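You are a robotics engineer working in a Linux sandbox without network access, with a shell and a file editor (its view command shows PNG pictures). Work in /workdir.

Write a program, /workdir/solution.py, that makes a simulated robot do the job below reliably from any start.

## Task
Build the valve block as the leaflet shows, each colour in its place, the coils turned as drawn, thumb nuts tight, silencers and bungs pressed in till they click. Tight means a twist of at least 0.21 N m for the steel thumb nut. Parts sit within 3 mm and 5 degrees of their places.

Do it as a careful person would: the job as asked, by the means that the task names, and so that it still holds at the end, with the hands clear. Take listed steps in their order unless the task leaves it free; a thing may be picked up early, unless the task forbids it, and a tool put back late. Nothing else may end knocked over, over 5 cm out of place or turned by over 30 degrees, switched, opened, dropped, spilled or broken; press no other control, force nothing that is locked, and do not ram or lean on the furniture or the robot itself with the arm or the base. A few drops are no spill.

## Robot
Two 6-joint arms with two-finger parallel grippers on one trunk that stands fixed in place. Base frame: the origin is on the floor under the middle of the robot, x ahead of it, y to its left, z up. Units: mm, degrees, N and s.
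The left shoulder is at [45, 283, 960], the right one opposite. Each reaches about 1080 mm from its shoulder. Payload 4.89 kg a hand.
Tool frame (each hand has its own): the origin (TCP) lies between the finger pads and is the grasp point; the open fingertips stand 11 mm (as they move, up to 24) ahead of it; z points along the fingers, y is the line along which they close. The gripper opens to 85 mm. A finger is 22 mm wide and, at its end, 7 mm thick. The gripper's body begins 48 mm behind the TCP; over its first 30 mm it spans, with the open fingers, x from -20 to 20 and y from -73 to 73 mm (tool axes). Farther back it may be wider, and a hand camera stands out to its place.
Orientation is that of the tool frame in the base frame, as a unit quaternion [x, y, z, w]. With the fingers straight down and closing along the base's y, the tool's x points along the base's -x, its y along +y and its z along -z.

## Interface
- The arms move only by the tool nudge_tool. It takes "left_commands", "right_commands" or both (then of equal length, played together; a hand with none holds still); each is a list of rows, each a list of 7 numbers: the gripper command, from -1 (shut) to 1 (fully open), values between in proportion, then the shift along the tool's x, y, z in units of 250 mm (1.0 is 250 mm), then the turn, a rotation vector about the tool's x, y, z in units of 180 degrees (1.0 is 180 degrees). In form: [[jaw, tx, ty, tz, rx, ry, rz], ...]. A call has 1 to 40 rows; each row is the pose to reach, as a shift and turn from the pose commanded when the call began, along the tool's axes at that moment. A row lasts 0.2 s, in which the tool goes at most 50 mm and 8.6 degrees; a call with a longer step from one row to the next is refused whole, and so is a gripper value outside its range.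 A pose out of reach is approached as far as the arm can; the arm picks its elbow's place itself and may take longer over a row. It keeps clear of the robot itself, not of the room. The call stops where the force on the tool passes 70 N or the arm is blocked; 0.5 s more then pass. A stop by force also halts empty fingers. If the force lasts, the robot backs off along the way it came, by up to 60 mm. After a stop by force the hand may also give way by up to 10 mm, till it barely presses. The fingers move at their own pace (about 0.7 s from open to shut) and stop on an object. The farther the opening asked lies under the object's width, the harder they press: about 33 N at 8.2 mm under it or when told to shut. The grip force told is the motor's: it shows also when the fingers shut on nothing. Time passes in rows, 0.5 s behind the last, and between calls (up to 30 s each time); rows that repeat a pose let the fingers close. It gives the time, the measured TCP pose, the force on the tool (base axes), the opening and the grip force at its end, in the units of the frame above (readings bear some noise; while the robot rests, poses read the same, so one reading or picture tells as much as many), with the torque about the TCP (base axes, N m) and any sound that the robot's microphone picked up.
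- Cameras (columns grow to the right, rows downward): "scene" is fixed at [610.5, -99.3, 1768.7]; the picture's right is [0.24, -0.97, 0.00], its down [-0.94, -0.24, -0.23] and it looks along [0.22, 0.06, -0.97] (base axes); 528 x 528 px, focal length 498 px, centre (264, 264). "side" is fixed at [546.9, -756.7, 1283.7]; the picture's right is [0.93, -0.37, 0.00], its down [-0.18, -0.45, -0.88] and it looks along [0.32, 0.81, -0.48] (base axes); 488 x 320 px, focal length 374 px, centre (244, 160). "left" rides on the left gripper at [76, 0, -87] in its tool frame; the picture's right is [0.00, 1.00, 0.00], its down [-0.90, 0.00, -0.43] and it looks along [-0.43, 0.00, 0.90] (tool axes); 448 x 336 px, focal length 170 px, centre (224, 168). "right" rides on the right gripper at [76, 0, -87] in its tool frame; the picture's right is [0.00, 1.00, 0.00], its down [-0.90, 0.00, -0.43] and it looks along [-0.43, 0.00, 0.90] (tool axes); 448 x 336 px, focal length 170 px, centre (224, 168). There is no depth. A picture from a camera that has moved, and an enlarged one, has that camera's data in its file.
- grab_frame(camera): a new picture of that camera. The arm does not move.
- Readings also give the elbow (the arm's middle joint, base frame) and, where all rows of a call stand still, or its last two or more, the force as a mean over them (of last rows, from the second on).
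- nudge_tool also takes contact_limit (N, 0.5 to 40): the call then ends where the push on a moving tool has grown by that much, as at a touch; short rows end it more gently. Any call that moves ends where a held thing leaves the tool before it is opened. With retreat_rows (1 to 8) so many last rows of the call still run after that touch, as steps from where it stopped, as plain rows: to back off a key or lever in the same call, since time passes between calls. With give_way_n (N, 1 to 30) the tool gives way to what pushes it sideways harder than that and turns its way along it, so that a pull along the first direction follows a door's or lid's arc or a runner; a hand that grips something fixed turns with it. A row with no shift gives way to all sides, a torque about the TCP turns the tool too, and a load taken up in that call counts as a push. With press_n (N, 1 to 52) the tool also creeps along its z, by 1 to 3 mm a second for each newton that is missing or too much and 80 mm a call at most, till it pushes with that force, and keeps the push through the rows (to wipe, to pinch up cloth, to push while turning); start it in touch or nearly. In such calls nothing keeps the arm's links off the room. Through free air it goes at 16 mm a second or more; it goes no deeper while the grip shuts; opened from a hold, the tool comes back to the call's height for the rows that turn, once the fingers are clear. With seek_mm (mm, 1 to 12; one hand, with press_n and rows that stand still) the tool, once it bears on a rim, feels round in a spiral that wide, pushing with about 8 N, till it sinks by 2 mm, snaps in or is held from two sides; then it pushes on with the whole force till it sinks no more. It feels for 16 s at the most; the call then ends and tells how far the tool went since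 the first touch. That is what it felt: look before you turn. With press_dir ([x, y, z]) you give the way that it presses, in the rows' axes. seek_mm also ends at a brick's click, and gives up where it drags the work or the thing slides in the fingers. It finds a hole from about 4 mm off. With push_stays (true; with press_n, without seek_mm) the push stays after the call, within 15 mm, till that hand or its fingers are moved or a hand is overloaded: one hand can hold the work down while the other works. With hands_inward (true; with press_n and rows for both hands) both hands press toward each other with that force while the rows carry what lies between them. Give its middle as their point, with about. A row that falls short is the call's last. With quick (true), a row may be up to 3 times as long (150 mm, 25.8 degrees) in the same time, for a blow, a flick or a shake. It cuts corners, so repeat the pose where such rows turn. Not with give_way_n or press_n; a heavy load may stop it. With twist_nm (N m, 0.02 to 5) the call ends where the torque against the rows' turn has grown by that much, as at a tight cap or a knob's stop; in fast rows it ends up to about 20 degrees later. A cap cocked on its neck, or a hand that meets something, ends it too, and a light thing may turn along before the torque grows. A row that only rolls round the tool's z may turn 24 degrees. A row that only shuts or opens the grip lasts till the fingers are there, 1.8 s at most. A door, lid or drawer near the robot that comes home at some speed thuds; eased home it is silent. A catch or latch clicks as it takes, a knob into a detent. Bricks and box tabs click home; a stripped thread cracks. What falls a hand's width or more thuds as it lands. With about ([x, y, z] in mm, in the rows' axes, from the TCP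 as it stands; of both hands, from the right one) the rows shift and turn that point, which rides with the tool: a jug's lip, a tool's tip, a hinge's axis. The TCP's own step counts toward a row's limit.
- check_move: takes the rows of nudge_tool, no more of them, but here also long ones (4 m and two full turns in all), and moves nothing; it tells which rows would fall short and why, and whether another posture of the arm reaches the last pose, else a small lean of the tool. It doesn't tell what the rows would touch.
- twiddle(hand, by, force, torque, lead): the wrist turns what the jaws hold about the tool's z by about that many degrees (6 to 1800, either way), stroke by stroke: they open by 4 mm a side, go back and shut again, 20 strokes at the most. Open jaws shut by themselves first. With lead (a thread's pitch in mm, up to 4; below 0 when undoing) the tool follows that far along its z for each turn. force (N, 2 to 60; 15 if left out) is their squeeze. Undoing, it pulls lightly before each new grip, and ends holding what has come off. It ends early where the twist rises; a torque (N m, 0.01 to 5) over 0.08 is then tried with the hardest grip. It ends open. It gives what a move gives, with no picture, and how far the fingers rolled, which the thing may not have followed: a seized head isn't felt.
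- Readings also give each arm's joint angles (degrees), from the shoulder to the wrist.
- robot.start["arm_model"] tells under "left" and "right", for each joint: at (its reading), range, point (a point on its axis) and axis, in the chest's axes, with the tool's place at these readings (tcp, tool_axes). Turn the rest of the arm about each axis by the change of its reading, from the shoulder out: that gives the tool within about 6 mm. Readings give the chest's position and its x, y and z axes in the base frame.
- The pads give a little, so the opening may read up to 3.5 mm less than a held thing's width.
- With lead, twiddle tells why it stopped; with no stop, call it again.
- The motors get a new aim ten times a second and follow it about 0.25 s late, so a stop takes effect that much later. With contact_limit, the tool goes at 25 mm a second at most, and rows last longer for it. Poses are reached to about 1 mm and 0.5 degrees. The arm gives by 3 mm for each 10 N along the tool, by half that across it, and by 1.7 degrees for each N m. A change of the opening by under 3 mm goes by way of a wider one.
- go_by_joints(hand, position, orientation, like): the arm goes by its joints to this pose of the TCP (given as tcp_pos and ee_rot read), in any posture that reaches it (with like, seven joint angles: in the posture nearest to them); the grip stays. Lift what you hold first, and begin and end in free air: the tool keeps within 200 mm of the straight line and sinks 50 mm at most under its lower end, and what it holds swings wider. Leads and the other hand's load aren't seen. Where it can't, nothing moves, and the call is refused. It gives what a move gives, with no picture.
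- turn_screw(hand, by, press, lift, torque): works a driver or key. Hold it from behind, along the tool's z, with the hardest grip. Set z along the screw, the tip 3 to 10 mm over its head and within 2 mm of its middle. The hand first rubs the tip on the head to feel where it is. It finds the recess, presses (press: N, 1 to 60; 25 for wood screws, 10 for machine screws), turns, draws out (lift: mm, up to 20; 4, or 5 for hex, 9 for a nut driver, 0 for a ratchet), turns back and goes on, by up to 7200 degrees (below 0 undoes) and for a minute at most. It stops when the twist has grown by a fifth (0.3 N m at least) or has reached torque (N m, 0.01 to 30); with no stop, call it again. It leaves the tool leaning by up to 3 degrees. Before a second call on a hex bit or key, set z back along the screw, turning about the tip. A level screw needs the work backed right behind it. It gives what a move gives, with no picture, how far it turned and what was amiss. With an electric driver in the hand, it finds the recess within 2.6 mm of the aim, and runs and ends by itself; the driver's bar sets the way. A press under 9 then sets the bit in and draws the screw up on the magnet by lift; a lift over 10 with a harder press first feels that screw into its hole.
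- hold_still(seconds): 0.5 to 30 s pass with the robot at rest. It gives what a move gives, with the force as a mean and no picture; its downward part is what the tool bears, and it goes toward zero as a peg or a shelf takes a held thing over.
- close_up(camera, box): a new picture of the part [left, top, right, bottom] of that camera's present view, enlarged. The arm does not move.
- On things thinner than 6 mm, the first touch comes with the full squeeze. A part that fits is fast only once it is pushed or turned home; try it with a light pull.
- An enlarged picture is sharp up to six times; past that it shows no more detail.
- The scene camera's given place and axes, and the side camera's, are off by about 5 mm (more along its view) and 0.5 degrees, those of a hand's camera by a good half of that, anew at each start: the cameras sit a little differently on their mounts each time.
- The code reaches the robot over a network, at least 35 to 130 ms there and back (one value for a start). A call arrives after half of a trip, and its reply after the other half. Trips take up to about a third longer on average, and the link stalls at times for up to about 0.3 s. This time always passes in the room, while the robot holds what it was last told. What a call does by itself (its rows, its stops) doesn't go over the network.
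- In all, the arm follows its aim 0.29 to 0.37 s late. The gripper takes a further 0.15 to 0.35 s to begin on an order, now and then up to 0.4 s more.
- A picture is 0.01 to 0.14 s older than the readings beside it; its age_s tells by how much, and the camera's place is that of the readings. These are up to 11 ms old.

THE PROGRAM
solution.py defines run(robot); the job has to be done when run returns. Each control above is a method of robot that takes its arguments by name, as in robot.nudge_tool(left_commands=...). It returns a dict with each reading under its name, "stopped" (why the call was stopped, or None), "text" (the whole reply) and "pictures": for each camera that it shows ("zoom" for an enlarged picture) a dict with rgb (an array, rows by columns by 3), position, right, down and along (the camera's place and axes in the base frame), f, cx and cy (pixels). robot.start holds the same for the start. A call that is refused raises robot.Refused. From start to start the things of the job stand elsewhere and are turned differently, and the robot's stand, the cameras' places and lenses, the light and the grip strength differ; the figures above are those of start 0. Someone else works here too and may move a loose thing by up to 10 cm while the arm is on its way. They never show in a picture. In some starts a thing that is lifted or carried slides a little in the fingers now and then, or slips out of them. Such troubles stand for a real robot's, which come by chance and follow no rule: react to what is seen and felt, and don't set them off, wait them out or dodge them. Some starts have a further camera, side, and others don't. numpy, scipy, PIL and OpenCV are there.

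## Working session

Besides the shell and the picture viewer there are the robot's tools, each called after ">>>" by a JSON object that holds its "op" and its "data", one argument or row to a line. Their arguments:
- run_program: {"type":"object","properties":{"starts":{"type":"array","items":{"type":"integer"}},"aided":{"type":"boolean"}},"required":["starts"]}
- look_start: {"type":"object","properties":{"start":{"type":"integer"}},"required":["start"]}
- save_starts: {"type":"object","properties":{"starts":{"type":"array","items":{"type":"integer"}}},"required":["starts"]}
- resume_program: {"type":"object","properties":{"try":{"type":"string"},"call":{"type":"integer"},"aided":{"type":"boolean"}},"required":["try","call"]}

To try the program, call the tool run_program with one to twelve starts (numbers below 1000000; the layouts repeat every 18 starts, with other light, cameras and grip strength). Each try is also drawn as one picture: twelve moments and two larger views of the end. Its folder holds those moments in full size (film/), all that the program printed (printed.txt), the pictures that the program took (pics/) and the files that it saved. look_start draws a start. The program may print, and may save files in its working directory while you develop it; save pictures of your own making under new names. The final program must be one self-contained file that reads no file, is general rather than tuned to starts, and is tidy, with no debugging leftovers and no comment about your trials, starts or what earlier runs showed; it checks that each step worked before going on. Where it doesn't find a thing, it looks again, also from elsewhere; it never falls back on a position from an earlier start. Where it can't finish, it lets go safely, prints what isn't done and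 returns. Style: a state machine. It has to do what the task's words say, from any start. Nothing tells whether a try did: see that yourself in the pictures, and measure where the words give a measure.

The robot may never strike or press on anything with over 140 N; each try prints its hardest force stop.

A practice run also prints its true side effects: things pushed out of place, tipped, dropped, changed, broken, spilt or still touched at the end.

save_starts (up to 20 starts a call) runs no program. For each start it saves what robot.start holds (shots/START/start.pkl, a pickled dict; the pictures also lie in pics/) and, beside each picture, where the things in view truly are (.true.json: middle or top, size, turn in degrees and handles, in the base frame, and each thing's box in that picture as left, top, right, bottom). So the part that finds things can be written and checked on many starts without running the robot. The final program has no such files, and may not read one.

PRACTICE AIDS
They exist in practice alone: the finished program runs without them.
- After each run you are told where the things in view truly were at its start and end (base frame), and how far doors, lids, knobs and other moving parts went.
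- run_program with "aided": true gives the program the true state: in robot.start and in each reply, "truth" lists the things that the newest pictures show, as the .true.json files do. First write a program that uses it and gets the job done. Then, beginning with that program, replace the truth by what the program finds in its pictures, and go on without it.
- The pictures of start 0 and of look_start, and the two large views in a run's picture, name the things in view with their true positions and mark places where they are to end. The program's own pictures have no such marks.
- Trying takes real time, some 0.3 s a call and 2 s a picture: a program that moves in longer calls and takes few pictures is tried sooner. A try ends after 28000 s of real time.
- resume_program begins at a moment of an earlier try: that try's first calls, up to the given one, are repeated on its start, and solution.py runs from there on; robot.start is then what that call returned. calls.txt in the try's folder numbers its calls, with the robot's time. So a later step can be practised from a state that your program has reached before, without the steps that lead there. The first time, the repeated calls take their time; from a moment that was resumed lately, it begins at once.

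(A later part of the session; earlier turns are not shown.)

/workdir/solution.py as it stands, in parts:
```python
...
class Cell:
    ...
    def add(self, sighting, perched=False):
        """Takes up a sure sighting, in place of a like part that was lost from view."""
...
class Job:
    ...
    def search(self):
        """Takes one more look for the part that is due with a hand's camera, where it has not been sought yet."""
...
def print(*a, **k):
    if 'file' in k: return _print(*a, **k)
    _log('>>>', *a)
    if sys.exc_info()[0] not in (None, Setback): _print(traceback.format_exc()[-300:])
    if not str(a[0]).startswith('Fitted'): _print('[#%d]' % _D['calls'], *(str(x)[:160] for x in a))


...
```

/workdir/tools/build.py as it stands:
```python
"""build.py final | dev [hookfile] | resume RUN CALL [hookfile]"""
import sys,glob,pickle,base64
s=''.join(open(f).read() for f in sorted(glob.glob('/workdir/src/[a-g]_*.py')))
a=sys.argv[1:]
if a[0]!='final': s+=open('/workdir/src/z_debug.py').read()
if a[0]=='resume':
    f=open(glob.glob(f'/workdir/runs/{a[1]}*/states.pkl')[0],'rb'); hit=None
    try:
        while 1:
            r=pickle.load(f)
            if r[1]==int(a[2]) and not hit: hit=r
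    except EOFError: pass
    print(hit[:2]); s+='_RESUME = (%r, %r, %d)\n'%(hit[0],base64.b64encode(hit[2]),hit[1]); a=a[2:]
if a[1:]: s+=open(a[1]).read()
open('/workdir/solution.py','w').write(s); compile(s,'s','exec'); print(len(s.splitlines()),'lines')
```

```bash
cd /workdir && grep -E '^== (GRASP|APPROACH)|>>>' runs/023_start158/log.txt | cut -c1-170 | sed -n 8,40p; for r in runs/*_start14 runs/*_start32 runs/*_start50 runs/*_start68 runs/*_start86; do [ -f $r/log.txt ] && echo $r && grep -E '^== GRASP.*coil.*\[11' $r/log.txt | cut -c1-150; done; echo; grep -h -E '^== GRASP' runs/023_*/log.txt | awk '{for(i=1;i<=NF;i++) if($i=="cost" && $(i+1)>3) print}' | cut -c1-150
```

```text
== GRASP #107 t177 real 317 blue valve right w50 tilt 0/0 cost 0.0 [830.4 -87.1 740.5] [ 821.9 -199.5  770.5] [-0.  -7.  25.9]
>>> Fitted: blue valve
== APPROACH #134 t234 real 427 green valve right w50 tilt 15/15 cost 6.4 [772.1 234.5 740.5] [ 854.4 -232.   770.5] [ 5.2 -7.  38.2]
== GRASP #139 t243 real 438 green valve right w50 tilt 15/15 cost 4.8 [772.6 233.  740.5] [ 854.4 -232.   770.5] [ 5.2 -7.  38.2]
>>> Fitted: green valve
== APPROACH #159 t279 real 492 coil right w42 tilt 0/0 cost 1.5 [ 742.3 -337.4  740.5] [ 756.8 -134.4  800.5] [-0.   6.  28.2]
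== GRASP #164 t289 real 499 coil right w42 tilt 0/0 cost 0.0 [ 742.1 -337.2  740.5] [ 756.8 -134.4  800.5] [-0.   6.  28.2]
>>> Fitted: coil
== APPROACH #185 t320 real 541 coil right w42 tilt 0/0 cost 1.9 [ 877.  -419.2  740.5] [ 789.3 -167.   800.5] [ 0.   6.  28.2]
== GRASP #190 t330 real 549 coil right w42 tilt 0/0 cost 0.4 [ 876.7 -419.   740.5] [ 789.3 -167.   800.5] [ 0.   6.  28.2]
>>> GRASP: the coil is not in the fingers
== APPROACH #198 t347 real 569 coil right w42 tilt 0/0 cost 2.2 [ 800.4 -391.3  740.5] [ 789.3 -167.   800.5] [ 0.   6.  28.2]
== GRASP #202 t358 real 577 coil right w42 tilt 0/0 cost 0.4 [ 800.1 -390.6  740.5] [ 789.3 -167.   800.5] [ 0.   6.  28.2]
>>> Fitted: coil
== APPROACH #220 t388 real 618 coil right w42 tilt 8/8 cost 2.2 [ 952.  -323.9  740.5] [ 821.9 -199.5  800.5] [ 2.   6.  28.1]
== GRASP #226 t404 real 630 coil right w42 tilt 8/8 cost 0.7 [ 951.6 -323.9  740.5] [ 821.9 -199.5  800.5] [ 2.   6.  28.1]
>>> Fitted: coil
== APPROACH #245 t435 real 673 coil right w33 tilt 52/52 cost 17.9 [1107.5 -221.7  740.5] [530.6 -53.2 740.5] [ -4.6 -17.1  28.6]
== GRASP #251 t449 real 688 coil right w33 tilt 52/52 cost 16.4 [1107.5 -222.1  740.5] [530.6 -53.2 740.5] [ -4.6 -17.1  28.6]
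>>> GRASP: the coil is not seen between the fingers
== APPROACH #261 t473 real 715 coil right w33 tilt 52/52 cost 18.5 [1107.5 -222.1  740.5] [530.6 -53.2 740.5] [ -4.6 -17.1  28.6]
== GRASP #266 t488 real 730 coil right w26 tilt 52/52 cost 13.7 [1109.5 -219.7  740.5] [575.6  66.8 740.5] [ -0.  -19.8  32.2]
== APPROACH #280 t522 real 769 coil right w42 tilt 0/0 cost 1.5 [575.2  66.6 740.6] [ 854.4 -232.   800.5] [-0.   6.  28.2]
== GRASP #285 t531 real 780 coil right w42 tilt 0/0 cost 0.0 [575.5  67.1 740.6] [ 854.4 -232.   800.5] [-0.   6.  28.2]
>>> Fitted: coil
== APPROACH #303 t565 real 824 clamp bar right w24 tilt 38/38 cost 10.5 [1047.9 -280.   754.5] [ 805.6 -183.2  826.5] [-5.5  0.  20.7]
== APPROACH #312 t578 real 836 clamp bar right w24 tilt 38/38 cost 10.5 [1047.4 -280.5  754.5] [ 805.6 -183.2  826.5] [-5.5  0.  20.7]
== GRASP #316 t584 real 842 clamp bar right w24 tilt 38/38 cost 10.5 [1047.4 -280.5  754.5] [ 805.6 -183.2  826.5] [-5.5  0.  20.7]
>>> Fitted: clamp bar
== APPROACH #333 t611 real 882 thumb nut right w28 tilt 0/0 cost 1.5 [ 904.6 -180.7  740.5] [ 730.6 -108.3  834.5] [-0.   0.  26.3]
== GRASP #338 t621 real 891 thumb nut right w28 tilt 0/0 cost 0.0 [ 905.  -180.2  740.5] [ 730.6 -108.3  834.5] [-0.   0.  26.3]
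>>> Fitted: thumb nut
== APPROACH #360 t814 real 1141 thumb nut right w28 tilt 8/8 cost 6.1 [ 976.3 -485.7  740.5] [605.6  51.8 740.5] [-2.2  0.  26.2]
runs/010_start14
runs/012_start32
== GRASP #253 t456 real 718 coil right w33 tilt 52/52 cost 16.6 [1109.3 -222.4  739.8] [561.9  50.9 739.8] [ -4.6 -17.1  28.6]

== GRASP #107 t192 real 335 blue valve right w50 tilt 30/30 cost 4.5 [941.9 -14.9 740.6] [839.4 -72.9 770.6] [ 8.4 -7.  33.6]
== GRASP #216 t392 real 621 coil right w42 tilt 22/22 cost 4.9 [1020.5 -349.9  740.5] [839.4 -72.9 800.6] [-5.8  6.  27.1]
== GRASP #241 t436 real 678 coil right w26 tilt 22/22 cost 5.2 [ 994.7 -180.3  740.5] [ 669.4 -174.9  740.5] [-0. -5. 29.]
== GRASP #306 t544 real 822 thumb nut right w28 tilt 0/0 cost 4.8 [ 772.1 -427.6  740.5] [ 669.4 -159.9  740.5] [-0.   0.  24.3]
== GRASP #322 t577 real 855 thumb nut right w28 tilt 0/0 cost 4.8 [ 828.8 -366.4  740.5] [ 669.4 -159.9  740.5] [-0.   0.  24.3]
== GRASP #235 t426 real 669 coil right w26 tilt 15/15 cost 9.0 [938.6 -17.  740.3] [ 744.1 -250.7  740.3] [ 0.   3.4 29.5]
== GRASP #54 t98 real 187 coil right w42 tilt 8/8 cost 9.0 [890.3 -94.6 740.2] [ 670.4 -250.1  740.2] [ 6.2  6.  27.2]
== GRASP #72 t140 real 250 red valve right w50 tilt 0/0 cost 6.4 [684.2  40.2 740.3] [840.5  18.9 770.3] [ 8.  -7.  25.9]
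== GRASP #127 t234 real 396 blue valve left w10 tilt 8/8 cost 7.9 [882.1  24.7 740.3] [737.4 154.9 740.3] [ 1.3 -0.4 64.5]
== GRASP #264 t469 real 710 coil right w42 tilt 22/22 cost 3.4 [967.3 -41.9 740.2] [ 840.3 -119.1  800.3] [ 5.8  6.  27.1]
== GRASP #59 t104 real 195 red valve left w28 tilt 22/22 cost 5.2 [1045.4  370.1  740. ] [676.   95.8 740. ] [ -0.  -11.9  30.8]
== GRASP #225 t383 real 579 coil right w26 tilt 30/30 cost 5.7 [972.4 -58.6 740. ] [ 760.  -200.7  740. ] [-0.  -7.5 30. ]
== GRASP #267 t463 real 665 coil left w38 tilt 30/30 cost 9.9 [992.6  59.9 740. ] [685.  114.3 740. ] [-3.9  6.8 28.7]
== GRASP #336 t587 real 808 thumb nut right w28 tilt 0/0 cost 4.8 [ 874.2 -296.9  740. ] [655.  219.3 740. ] [-0.   0.  24.3]
== GRASP #54 t103 real 202 red valve left w28 tilt 0/0 cost 4.5 [668.6 334.7 740.3] [585.4  30.6 740.3] [-0.  -7.  28.8]
== GRASP #227 t420 real 646 coil left w26 tilt 8/8 cost 4.6 [745.  363.7 740.2] [534.3 139.1 740.2] [ 0.   1.7 29.9]
== GRASP #267 t497 real 742 coil left w42 tilt 30/30 cost 9.4 [1040.6   65.1  740.2] [818.3 189.1 800.3] [-11.6   6.   33.1]
== GRASP #340 t773 real 1089 thumb nut left w28 tilt 30/30 cost 7.3 [1066.5  352.1  740.2] [549.3 214.1 740.2] [-9.9  0.  26.7]
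== GRASP #125 t223 real 360 blue valve right w50 tilt 38/52 cost 7.1 [ 690.3 -195.1  754.2] [676.9   0.4 740.2] [-11.8  -7.   28.1]
== GRASP #245 t428 real 634 coil right w42 tilt 0/0 cost 5.6 [ 754.9 -250.4  740.1] [ 838.9 -122.6  800.2] [ 8.   6.  28.2]
== GRASP #268 t469 real 688 coil right w38 tilt 38/38 cost 10.9 [1001.3  -30.5  740.1] [773.9 105.4 740.1] [-4.8 -8.3 27.5]
== GRASP #221 t387 real 588 coil right w26 tilt 22/22 cost 5.2 [1041.3 -389.6  740. ] [ 622.1 -218.3  740. ] [-0. -5. 29.]
== GRASP #261 t464 real 678 clamp bar right w24 tilt 22/22 cost 9.8 [1049.2 -279.9  754.1] [ 807.1 -183.3  826.1] [-89.6   0.   26.4]
== GRASP #315 t729 real 1015 thumb nut right w28 tilt 15/15 cost 4.8 [ 947.  -104.9  740. ] [697.1 -23.3 740. ] [-4.6  0.  26.7]
== GRASP #59 t101 real 193 red valve left w10 tilt 15/15 cost 7.8 [942.2  71.5 740.1] [680.6 -11.6 740.1] [ 2.6 -0.7 64.2]
== GRASP #135 t234 real 381 blue valve left w28 tilt 45/45 cost 8.6 [1071.6  208.3  740.1] [684.1   1.5 740.1] [ 0.   2.1 28.1]
== GRASP #313 t539 real 773 thumb nut right w28 tilt 0/0 cost 4.8 [ 875.5 -415.4  740. ] [ 699.1 -125.5  740. ] [-0.   0.  24.3]
== GRASP #363 t787 real 1090 thumb nut right w28 tilt 15/15 cost 12.3 [933.8 -10.9 740. ] [654.1  99.5 740. ] [-3.4  0.  27.8]
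== GRASP #58 t109 real 220 coil right w42 tilt 0/0 cost 5.0 [ 884.4 -207.7  740.3] [ 560.8 -113.3  740.3] [-0.   6.  26.2]
== GRASP #267 t482 real 759 clamp bar right w24 tilt 38/38 cost 10.5 [1047.7 -280.4  754.4] [ 805.8 -183.3  826.4] [-5.5  0.  20.7]
== GRASP #315 t724 real 1089 thumb nut right w28 tilt 15/15 cost 4.8 [1009.8 -383.3  740.3] [ 635.8 -218.3  740.3] [-4.6  0.  26.7]
== GRASP #139 t243 real 438 green valve right w50 tilt 15/15 cost 4.8 [772.6 233.  740.5] [ 854.4 -232.   770.5] [ 5.2 -7.  38.2]
== GRASP #251 t449 real 688 coil right w33 tilt 52/52 cost 16.4 [1107.5 -222.1  740.5] [530.6 -53.2 740.5] [ -4.6 -17.1  28.6]
== GRASP #266 t488 real 730 coil right w26 tilt 52/52 cost 13.7 [1109.5 -219.7  740.5] [575.6  66.8 740.5] [ -0.  -19.8  32.2]
== GRASP #316 t584 real 842 clamp bar right w24 tilt 38/38 cost 10.5 [1047.4 -280.5  754.5] [ 805.6 -183.2  826.5] [-5.5  0.  20.7]
== GRASP #364 t821 real 1149 thumb nut right w28 tilt 8/8 cost 4.6 [ 976.3 -485.   740.5] [605.6  51.8 740.5] [-2.2  0.  26.2]
== GRASP #109 t206 real 348 blue valve right w28 tilt 0/0 cost 4.5 [ 720.3 -175.6  740.4] [672.7 173.5 740.4] [ 0.  -7.  28.8]
== GRASP #238 t421 real 693 coil right w42 tilt 38/38 cost 11.3 [1080.9 -515.8  739.8] [ 520.5 -260.3  739.8] [-10.5   6.   26.7]
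```

```bash
cd /workdir && python tools/build.py final && (python -m pyflakes solution.py 2>&1 | head; python - <<'EOF'
import ast,re,collections
s=open('/workdir/solution.py').read()
t=ast.parse(s)
words=collections.Counter(re.findall(r'[A-Za-z_][A-Za-z_0-9]*',s))
names=set()
for n in ast.walk(t):
    if isinstance(n,(ast.FunctionDef,ast.ClassDef)): names.add(n.name)
    if isinstance(n,ast.Name) and isinstance(n.ctx,ast.Store): names.add(n.id)
    if isinstance(n,ast.Attribute) and isinstance(n.ctx,ast.Store): names.add(n.attr)
    if isinstance(n,ast.arg): names.add(n.arg)
    if isinstance(n,ast.alias): names.add(n.asname or n.name)
print('once:',[n for n in names if words[n]<2 and n.upper() not in words])
L=[len(l) for l in s.splitlines()]
print('max',max(L),'>120',sum(l>120 for l in L),'>130',sum(l>130 for l in L),'>140',sum(l>140 for l in L))
print([l for l in s.splitlines() if re.search(r'open\(|pickle|truth|start \d|trial|debug|TODO|earlier',l,re.I)])
EOF
)
```

```text
2367 lines
python3.13: No module named pyflakes
once: ['__post_init__']
max 141 >120 68 >130 17 >140 2
['    def errors(trial):', '        return np.concatenate([match.errors(in_camera(match, trial)) for match in matches])', '        values = solve([match], lambda _, trial: ahead @ twist(trial) @ behind, values, spread)', '    trials = [] if known is None else [(kinds[0], [known], 0.1)]', '    trials += [(kind, turned_copies(kind, lying(kind, attitude, 0, point, level)), 0.06 * (attitude is UPRIGHT and known is None))', '    for kind, guesses, favour in sorted(trials, key=lambda trial: -trial[2]):', '    def in_camera(match, trial):', '        return inverse(match.picture.stated @ twist(trial[:6])) @ block @ twist(trial[6:])']
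```

```bash
cd /workdir && awk 'length>120 {print FILENAME":"FNR":"$0}' src/[a-g]_*.py | sed 's#src/\(.\)_[a-z]*.py#\1#'
```

```text
b:29:RACK = [box((-85, 85), (-16, 16), (0, RACK_TOP), 'grey', FOOT), box((-108, 108), (-12, 12), (0, 4), 'grey', (0, 0, 0.4))]
b:101:    grips = ([Grip(50, (0, -7, 19), yaw) for yaw in (0, 180)] + [Grip(28, (0, -7, 19), yaw, exact=False) for yaw in (90, 270)]
b:107:    return Kind(name, shape, colour, grips + askew_grips(shape, 17, 3), attitudes, PIN_LENGTH, push=20, symmetry=0, clicks=True)
b:113:COIL_SHAPE = [box((-12.8, 12.8), (-14.8, 14.8), (0.1, 25.9), 'dark', FOOT), box((-8.5, 8.5), (14.8, 26.5), (4.5, 21.5), 'pale'),
b:116:            [Grip(42, (0, 6, 13), yaw) for yaw in (0, 180)] + [Grip(26, (0, 0, 17), yaw, exact=False) for yaw in (90, 270)]
b:117:            + rough_grips([(-13, -15), (13, -15), (13, 15), (9, 15), (9, 27), (-9, 27), (-9, 15), (-13, 15)], 15, (30, 45))
b:124:           + [Grip(round(np.ptp(BAR_SHAPE[0].corners @ turn(x=lean)[:3, 1])), (x, 0, 4), 0, lean, 4 + abs(x) / 12, False)
b:130:            hole(0, 0, 14.9, 13.3, 'steel'), hole(0, 0, 14.95, 5.1), hole(0, 0, 4, 13.3, 'steel', -1), hole(0, 0, 0.1, 5.1, None, -1)],
b:137:BUNG = pin_kind('bung', 'orange', [Grip(14, (0, 0, 21)), Grip(14, (0, 0, 27), cost=4), Grip(14, (0, 0, 14), cost=4, exact=False)],
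b:142:BUILD_ORDER = ([(VALVES[colour], shift(x, 0, PLATE_TOP)) for colour, x in zip(('red', 'blue', 'blue', 'green'), STATIONS)]
b:171:HAND_BOXES = [((36, 102), (-14, 14), (-122, -79)), ((-56, -32), (-14, 14), (-122, -79)), ((-34, 34), (-34, 34), (-180, -90))]
c:77:        maps = {name: lit * ramp(saturation, least * 0.85, least * 1.15) * ramp(hue, low - 4, low + 4) * ramp(hue, high + 4, high - 4)
c:80:        greenish = lit * (1 - glare) * ramp(greenness, 0.45, 0.7) * ramp(np.linalg.norm(chroma - BENCH_TINT, axis=2), 0.22, 0.15)
c:124:        return bool(self.holds(self.project(points), 4).all() and np.mean(self.cover(others, points - self.eye) > 1) > 0.55)
c:242:    open_view = picture.holds(pixels) & np.isinf(picture.cover(others, grid.reshape(-1, 3) - picture.eye)).reshape(grid.shape[:2])
c:255:    peaks = sorted(zip(*np.nonzero((best == ndimage.maximum_filter(best, 21)) & (best > 0.4))), key=lambda at: -best[at])
c:266:    slabs = find_slabs(picture, 'grey', np.ptp(plate.corners, axis=0)[:2], centre + (0, 0, PLATE_TOP), reach, yaws, count=count)
c:281:        score = picture.colour_at('bench', on_bench).mean(axis=1) - 2 * picture.colour_at('bench', on_board).mean(axis=1)
c:291:    return [([solid for solid in shape if colour == 'grey' or shape is LEAFLET or solid.colour in kin], pose) for shape, pose in things]
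c:309:        hidden, alike = (picture.cover(things, self.rays).reshape(self.grid.shape[:2]) for things in (others, look_alikes(others, key)))
c:312:        self.evidence = {solid.colour: (2 * picture.colour_at(solid.colour, self.grid) - 1) * (plain if key == 'grey' else self.shown)
c:334:        depth, index = (values.reshape(self.grid.shape[:2]) for values in self.picture.trace(self.kind.shape, pose, self.rays))
c:418:    trials += [(kind, turned_copies(kind, lying(kind, attitude, 0, point, level)), 0.06 * (attitude is UPRIGHT and known is None))
c:430:        best.pose = max(rolls, key=lambda pose: bore_evidence(picture, pose, others) + 0.2 * pose[:3, 2] @ former[:3, 2])
c:437:        guess = shift(*picture.on_level(picture.project(point), level + height)) @ turn(z=yaw) @ turn(x=roll) @ shift(*-BAR.centre)
c:438:        pose, edges = refine(picture, BAR.shape, patch.compare(guess, patch.slide)[2], (6, 6, 8, tilt_doubt, tilt_doubt, 5),
c:460:        """Slides the guess onto the colours of the first view, and along its line of sight till it bears on something."""
c:470:            pose = moved(pose, solve(matches, lambda match, six: inverse(match.picture.pose) @ moved(pose, six), np.zeros(6), 3 * levers))
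c:471:        return Sighting(kind, pose, min(patch.compare(pose, 1)[1] for patch in patches), min(match.share(pose) for match in matches))
c:499:    right, wrong = (cv2.matchTemplate(face, np.rot90(text, turns).copy(), cv2.TM_CCOEFF_NORMED).max() for turns in (0, 2))
d:109:        pitch, lean, roll = Rotation.from_matrix((turn(z=-heading) @ pose @ FINGERS_DOWN)[:3, :3]).as_euler('YXZ', degrees=True)
d:139:                                         [elbow] + [(out, self.side * aside, up) for aside in (-7, 15, -WRIST_ASIDE - 15)])
d:141:        return np.vstack([np.linspace(*ends) for ends in ((elbow, end, 12), (outer, inner, 7), (inner, wrist, 4), (wrist, flange, 4))])
d:204:            hand=self.name, position=goal[:3, 3].tolist(), orientation=Rotation.from_matrix(goal[:3, :3]).as_quat().tolist(),
e:85:        """Much looks a little like a nut, and anything may stand on unknown ground: there it takes bare bench all round.
e:101:            if np.linalg.norm((part.centre - centre)[:2]) < reach and picture.shows(part.kind.shape[0], part.pose, others):
e:117:            pose, edges = refine(picture, kind.shape, part.pose, level_spread(kind, part.pose), (3, 2, 1.5, 1.2), others)
e:129:        part.seen = part.seen and in_place and (sighting.sure or sighting.edges > 0.55) or self.credible(picture, sighting, others)
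e:137:            for slab in find_slabs(picture, BAR.colour, size[:2], centre + (0, 0, CRADLE_TOP), reach, others=self.fixtures()[:2]):
e:139:                    self.add(identify(picture, BAR, [lying(BAR, UPRIGHT, yaw_of(slab), slab[:3, 3], slab[2, 3])], self.things()))
e:146:            if apart(slot, shift(*centre)) < reach and not any(part.seen and apart(part.pose, slot) < 15 for part in self.loose):
e:170:            marks = find_slabs(picture, kind.key, np.ptp(kind.corners, axis=0)[:2], centre, reach + kind.radius, others=self.fixtures()[1:2])
e:172:            points = seeds(picture, kind.key, grid, self.look_up(self.charted, grid), look_alikes(others, kind.key), thickness / step)
e:187:        for slab, place in [(BAR_SHAPE[0], part.pose) for part in self.fitted if part.kind is BAR] + [(BLOCK[0], self.block)]:
e:192:                pose, share = best_fit(picture, NUT.shape, guesses, level_spread(NUT, UPRIGHT), (4, 3, 2, 1.2, 1), others)
e:201:        pose, share = refine(picture, kind.shape, part.pose, level_spread(kind, part.pose), (3, 2, 1.2, 1), self.things(but=part))
e:251:        points = points[(beside < 0.7 * reach) & (np.linalg.norm(points - self.block[:3, 3], axis=1) < WORK_RADIUS + reach / 2)]
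e:272:        for point in points[np.argsort(np.linalg.norm(points - self.block[:3, 3], axis=1) + 2 * np.maximum(far - 860, 0))]:
f:18:    """A grip with the hand tilted by `angle` about the line along which the fingers close, `aside` from the pads' middle."""
f:38:        """The depths, shallowest first, at which the pads have a hold and the open hand keeps clear of the part itself."""
f:93:        self.resting = {arm: Obstacles([([box((-95, 260), (-105, 105), (-420, 45))], other.home)]) for arm, other in zip(arms, arms[::-1])}
f:118:                count = int(max(np.hypot(16 * change[0], np.hypot(*change[1:3])) / 38, change[[0, 3, 4, 5]].sum() / 7.5)) + 1
f:128:            return arm.strain(pose) < np.inf and min(self.clearance(arm, pose, body), self.clutter.clearance(apply(pose, body), 30)) > margin
f:134:            poses = [shift(*aside * bulge * np.sin(phase)) @ pose for phase, pose in zip(np.linspace(0, np.pi, len(way)), way)]
f:136:                sinks = [max(itertools.takewhile(lambda sink: free(shift(z=-sink) @ pose, 22), range(10, 101, 10)), default=0)
f:139:                options.append((abs(bulge) / 10 - sinks.mean(), [shift(z=-sink) @ pose for sink, pose in zip(sinks, poses)]))
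f:147:            tool = shift(*point) @ turn(z=yaw) @ turn(y=tilt) @ FINGERS_DOWN @ shift(*-apply(HandCamera.MOUNT, (0, 0, distance)))
f:169:            return arm.strain(tool) + arm.at_home + angle_between(arm.aim, tool) / 180 - self.clearance(arm, tool, hand_skin(0)) / 4
f:172:        return min(((arm, top @ turn(z=yaw) @ FINGERS_DOWN) for arm in self.arms for yaw in range(0, 360, 15)), key=cost)
f:183:        free = itertools.takewhile(lambda depth: self.things.clearance(apply(pose @ grasp.tool(depth), grasp.skin), MARGIN) >= MARGIN,
f:233:                pick = self.best_hold(arm, grasp, zip(pick_costs[number], sources), budget - put_costs[number].min(), at_hand=1.5)
f:249:        """The (cost, pose) in which the part could be put on a free place; `onward` plans the next transfer from there."""
f:253:        spots = self.cell.free_spots(radius + 45, length, shoulders) or self.cell.free_spots(radius + 15, length, shoulders)
f:255:                 for pose in turned_copies(kind, lying(kind, attitude, yaw_of(self.cell.block), spot, self.cell.level))[::2]]
f:264:        """Straight to the seat if that is easy; else to the bench: stood up, turned half way, or at least into the open."""
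g:153:                cost += 8 * np.mean(cover(self.cell.things(but), eye, round_it - eye) < 1) - 10 * unit(eye - point) @ facing
g:186:            if self.arm.strain(tool) == np.inf or planner.clearance(self.arm, tool, hand_skin(round(self.arm.width))) < 2:
g:261:            in_view = picture.holds(picture.project(round_them), 30) & (picture.cover(cell.things(), round_them - picture.eye) > 1)
```

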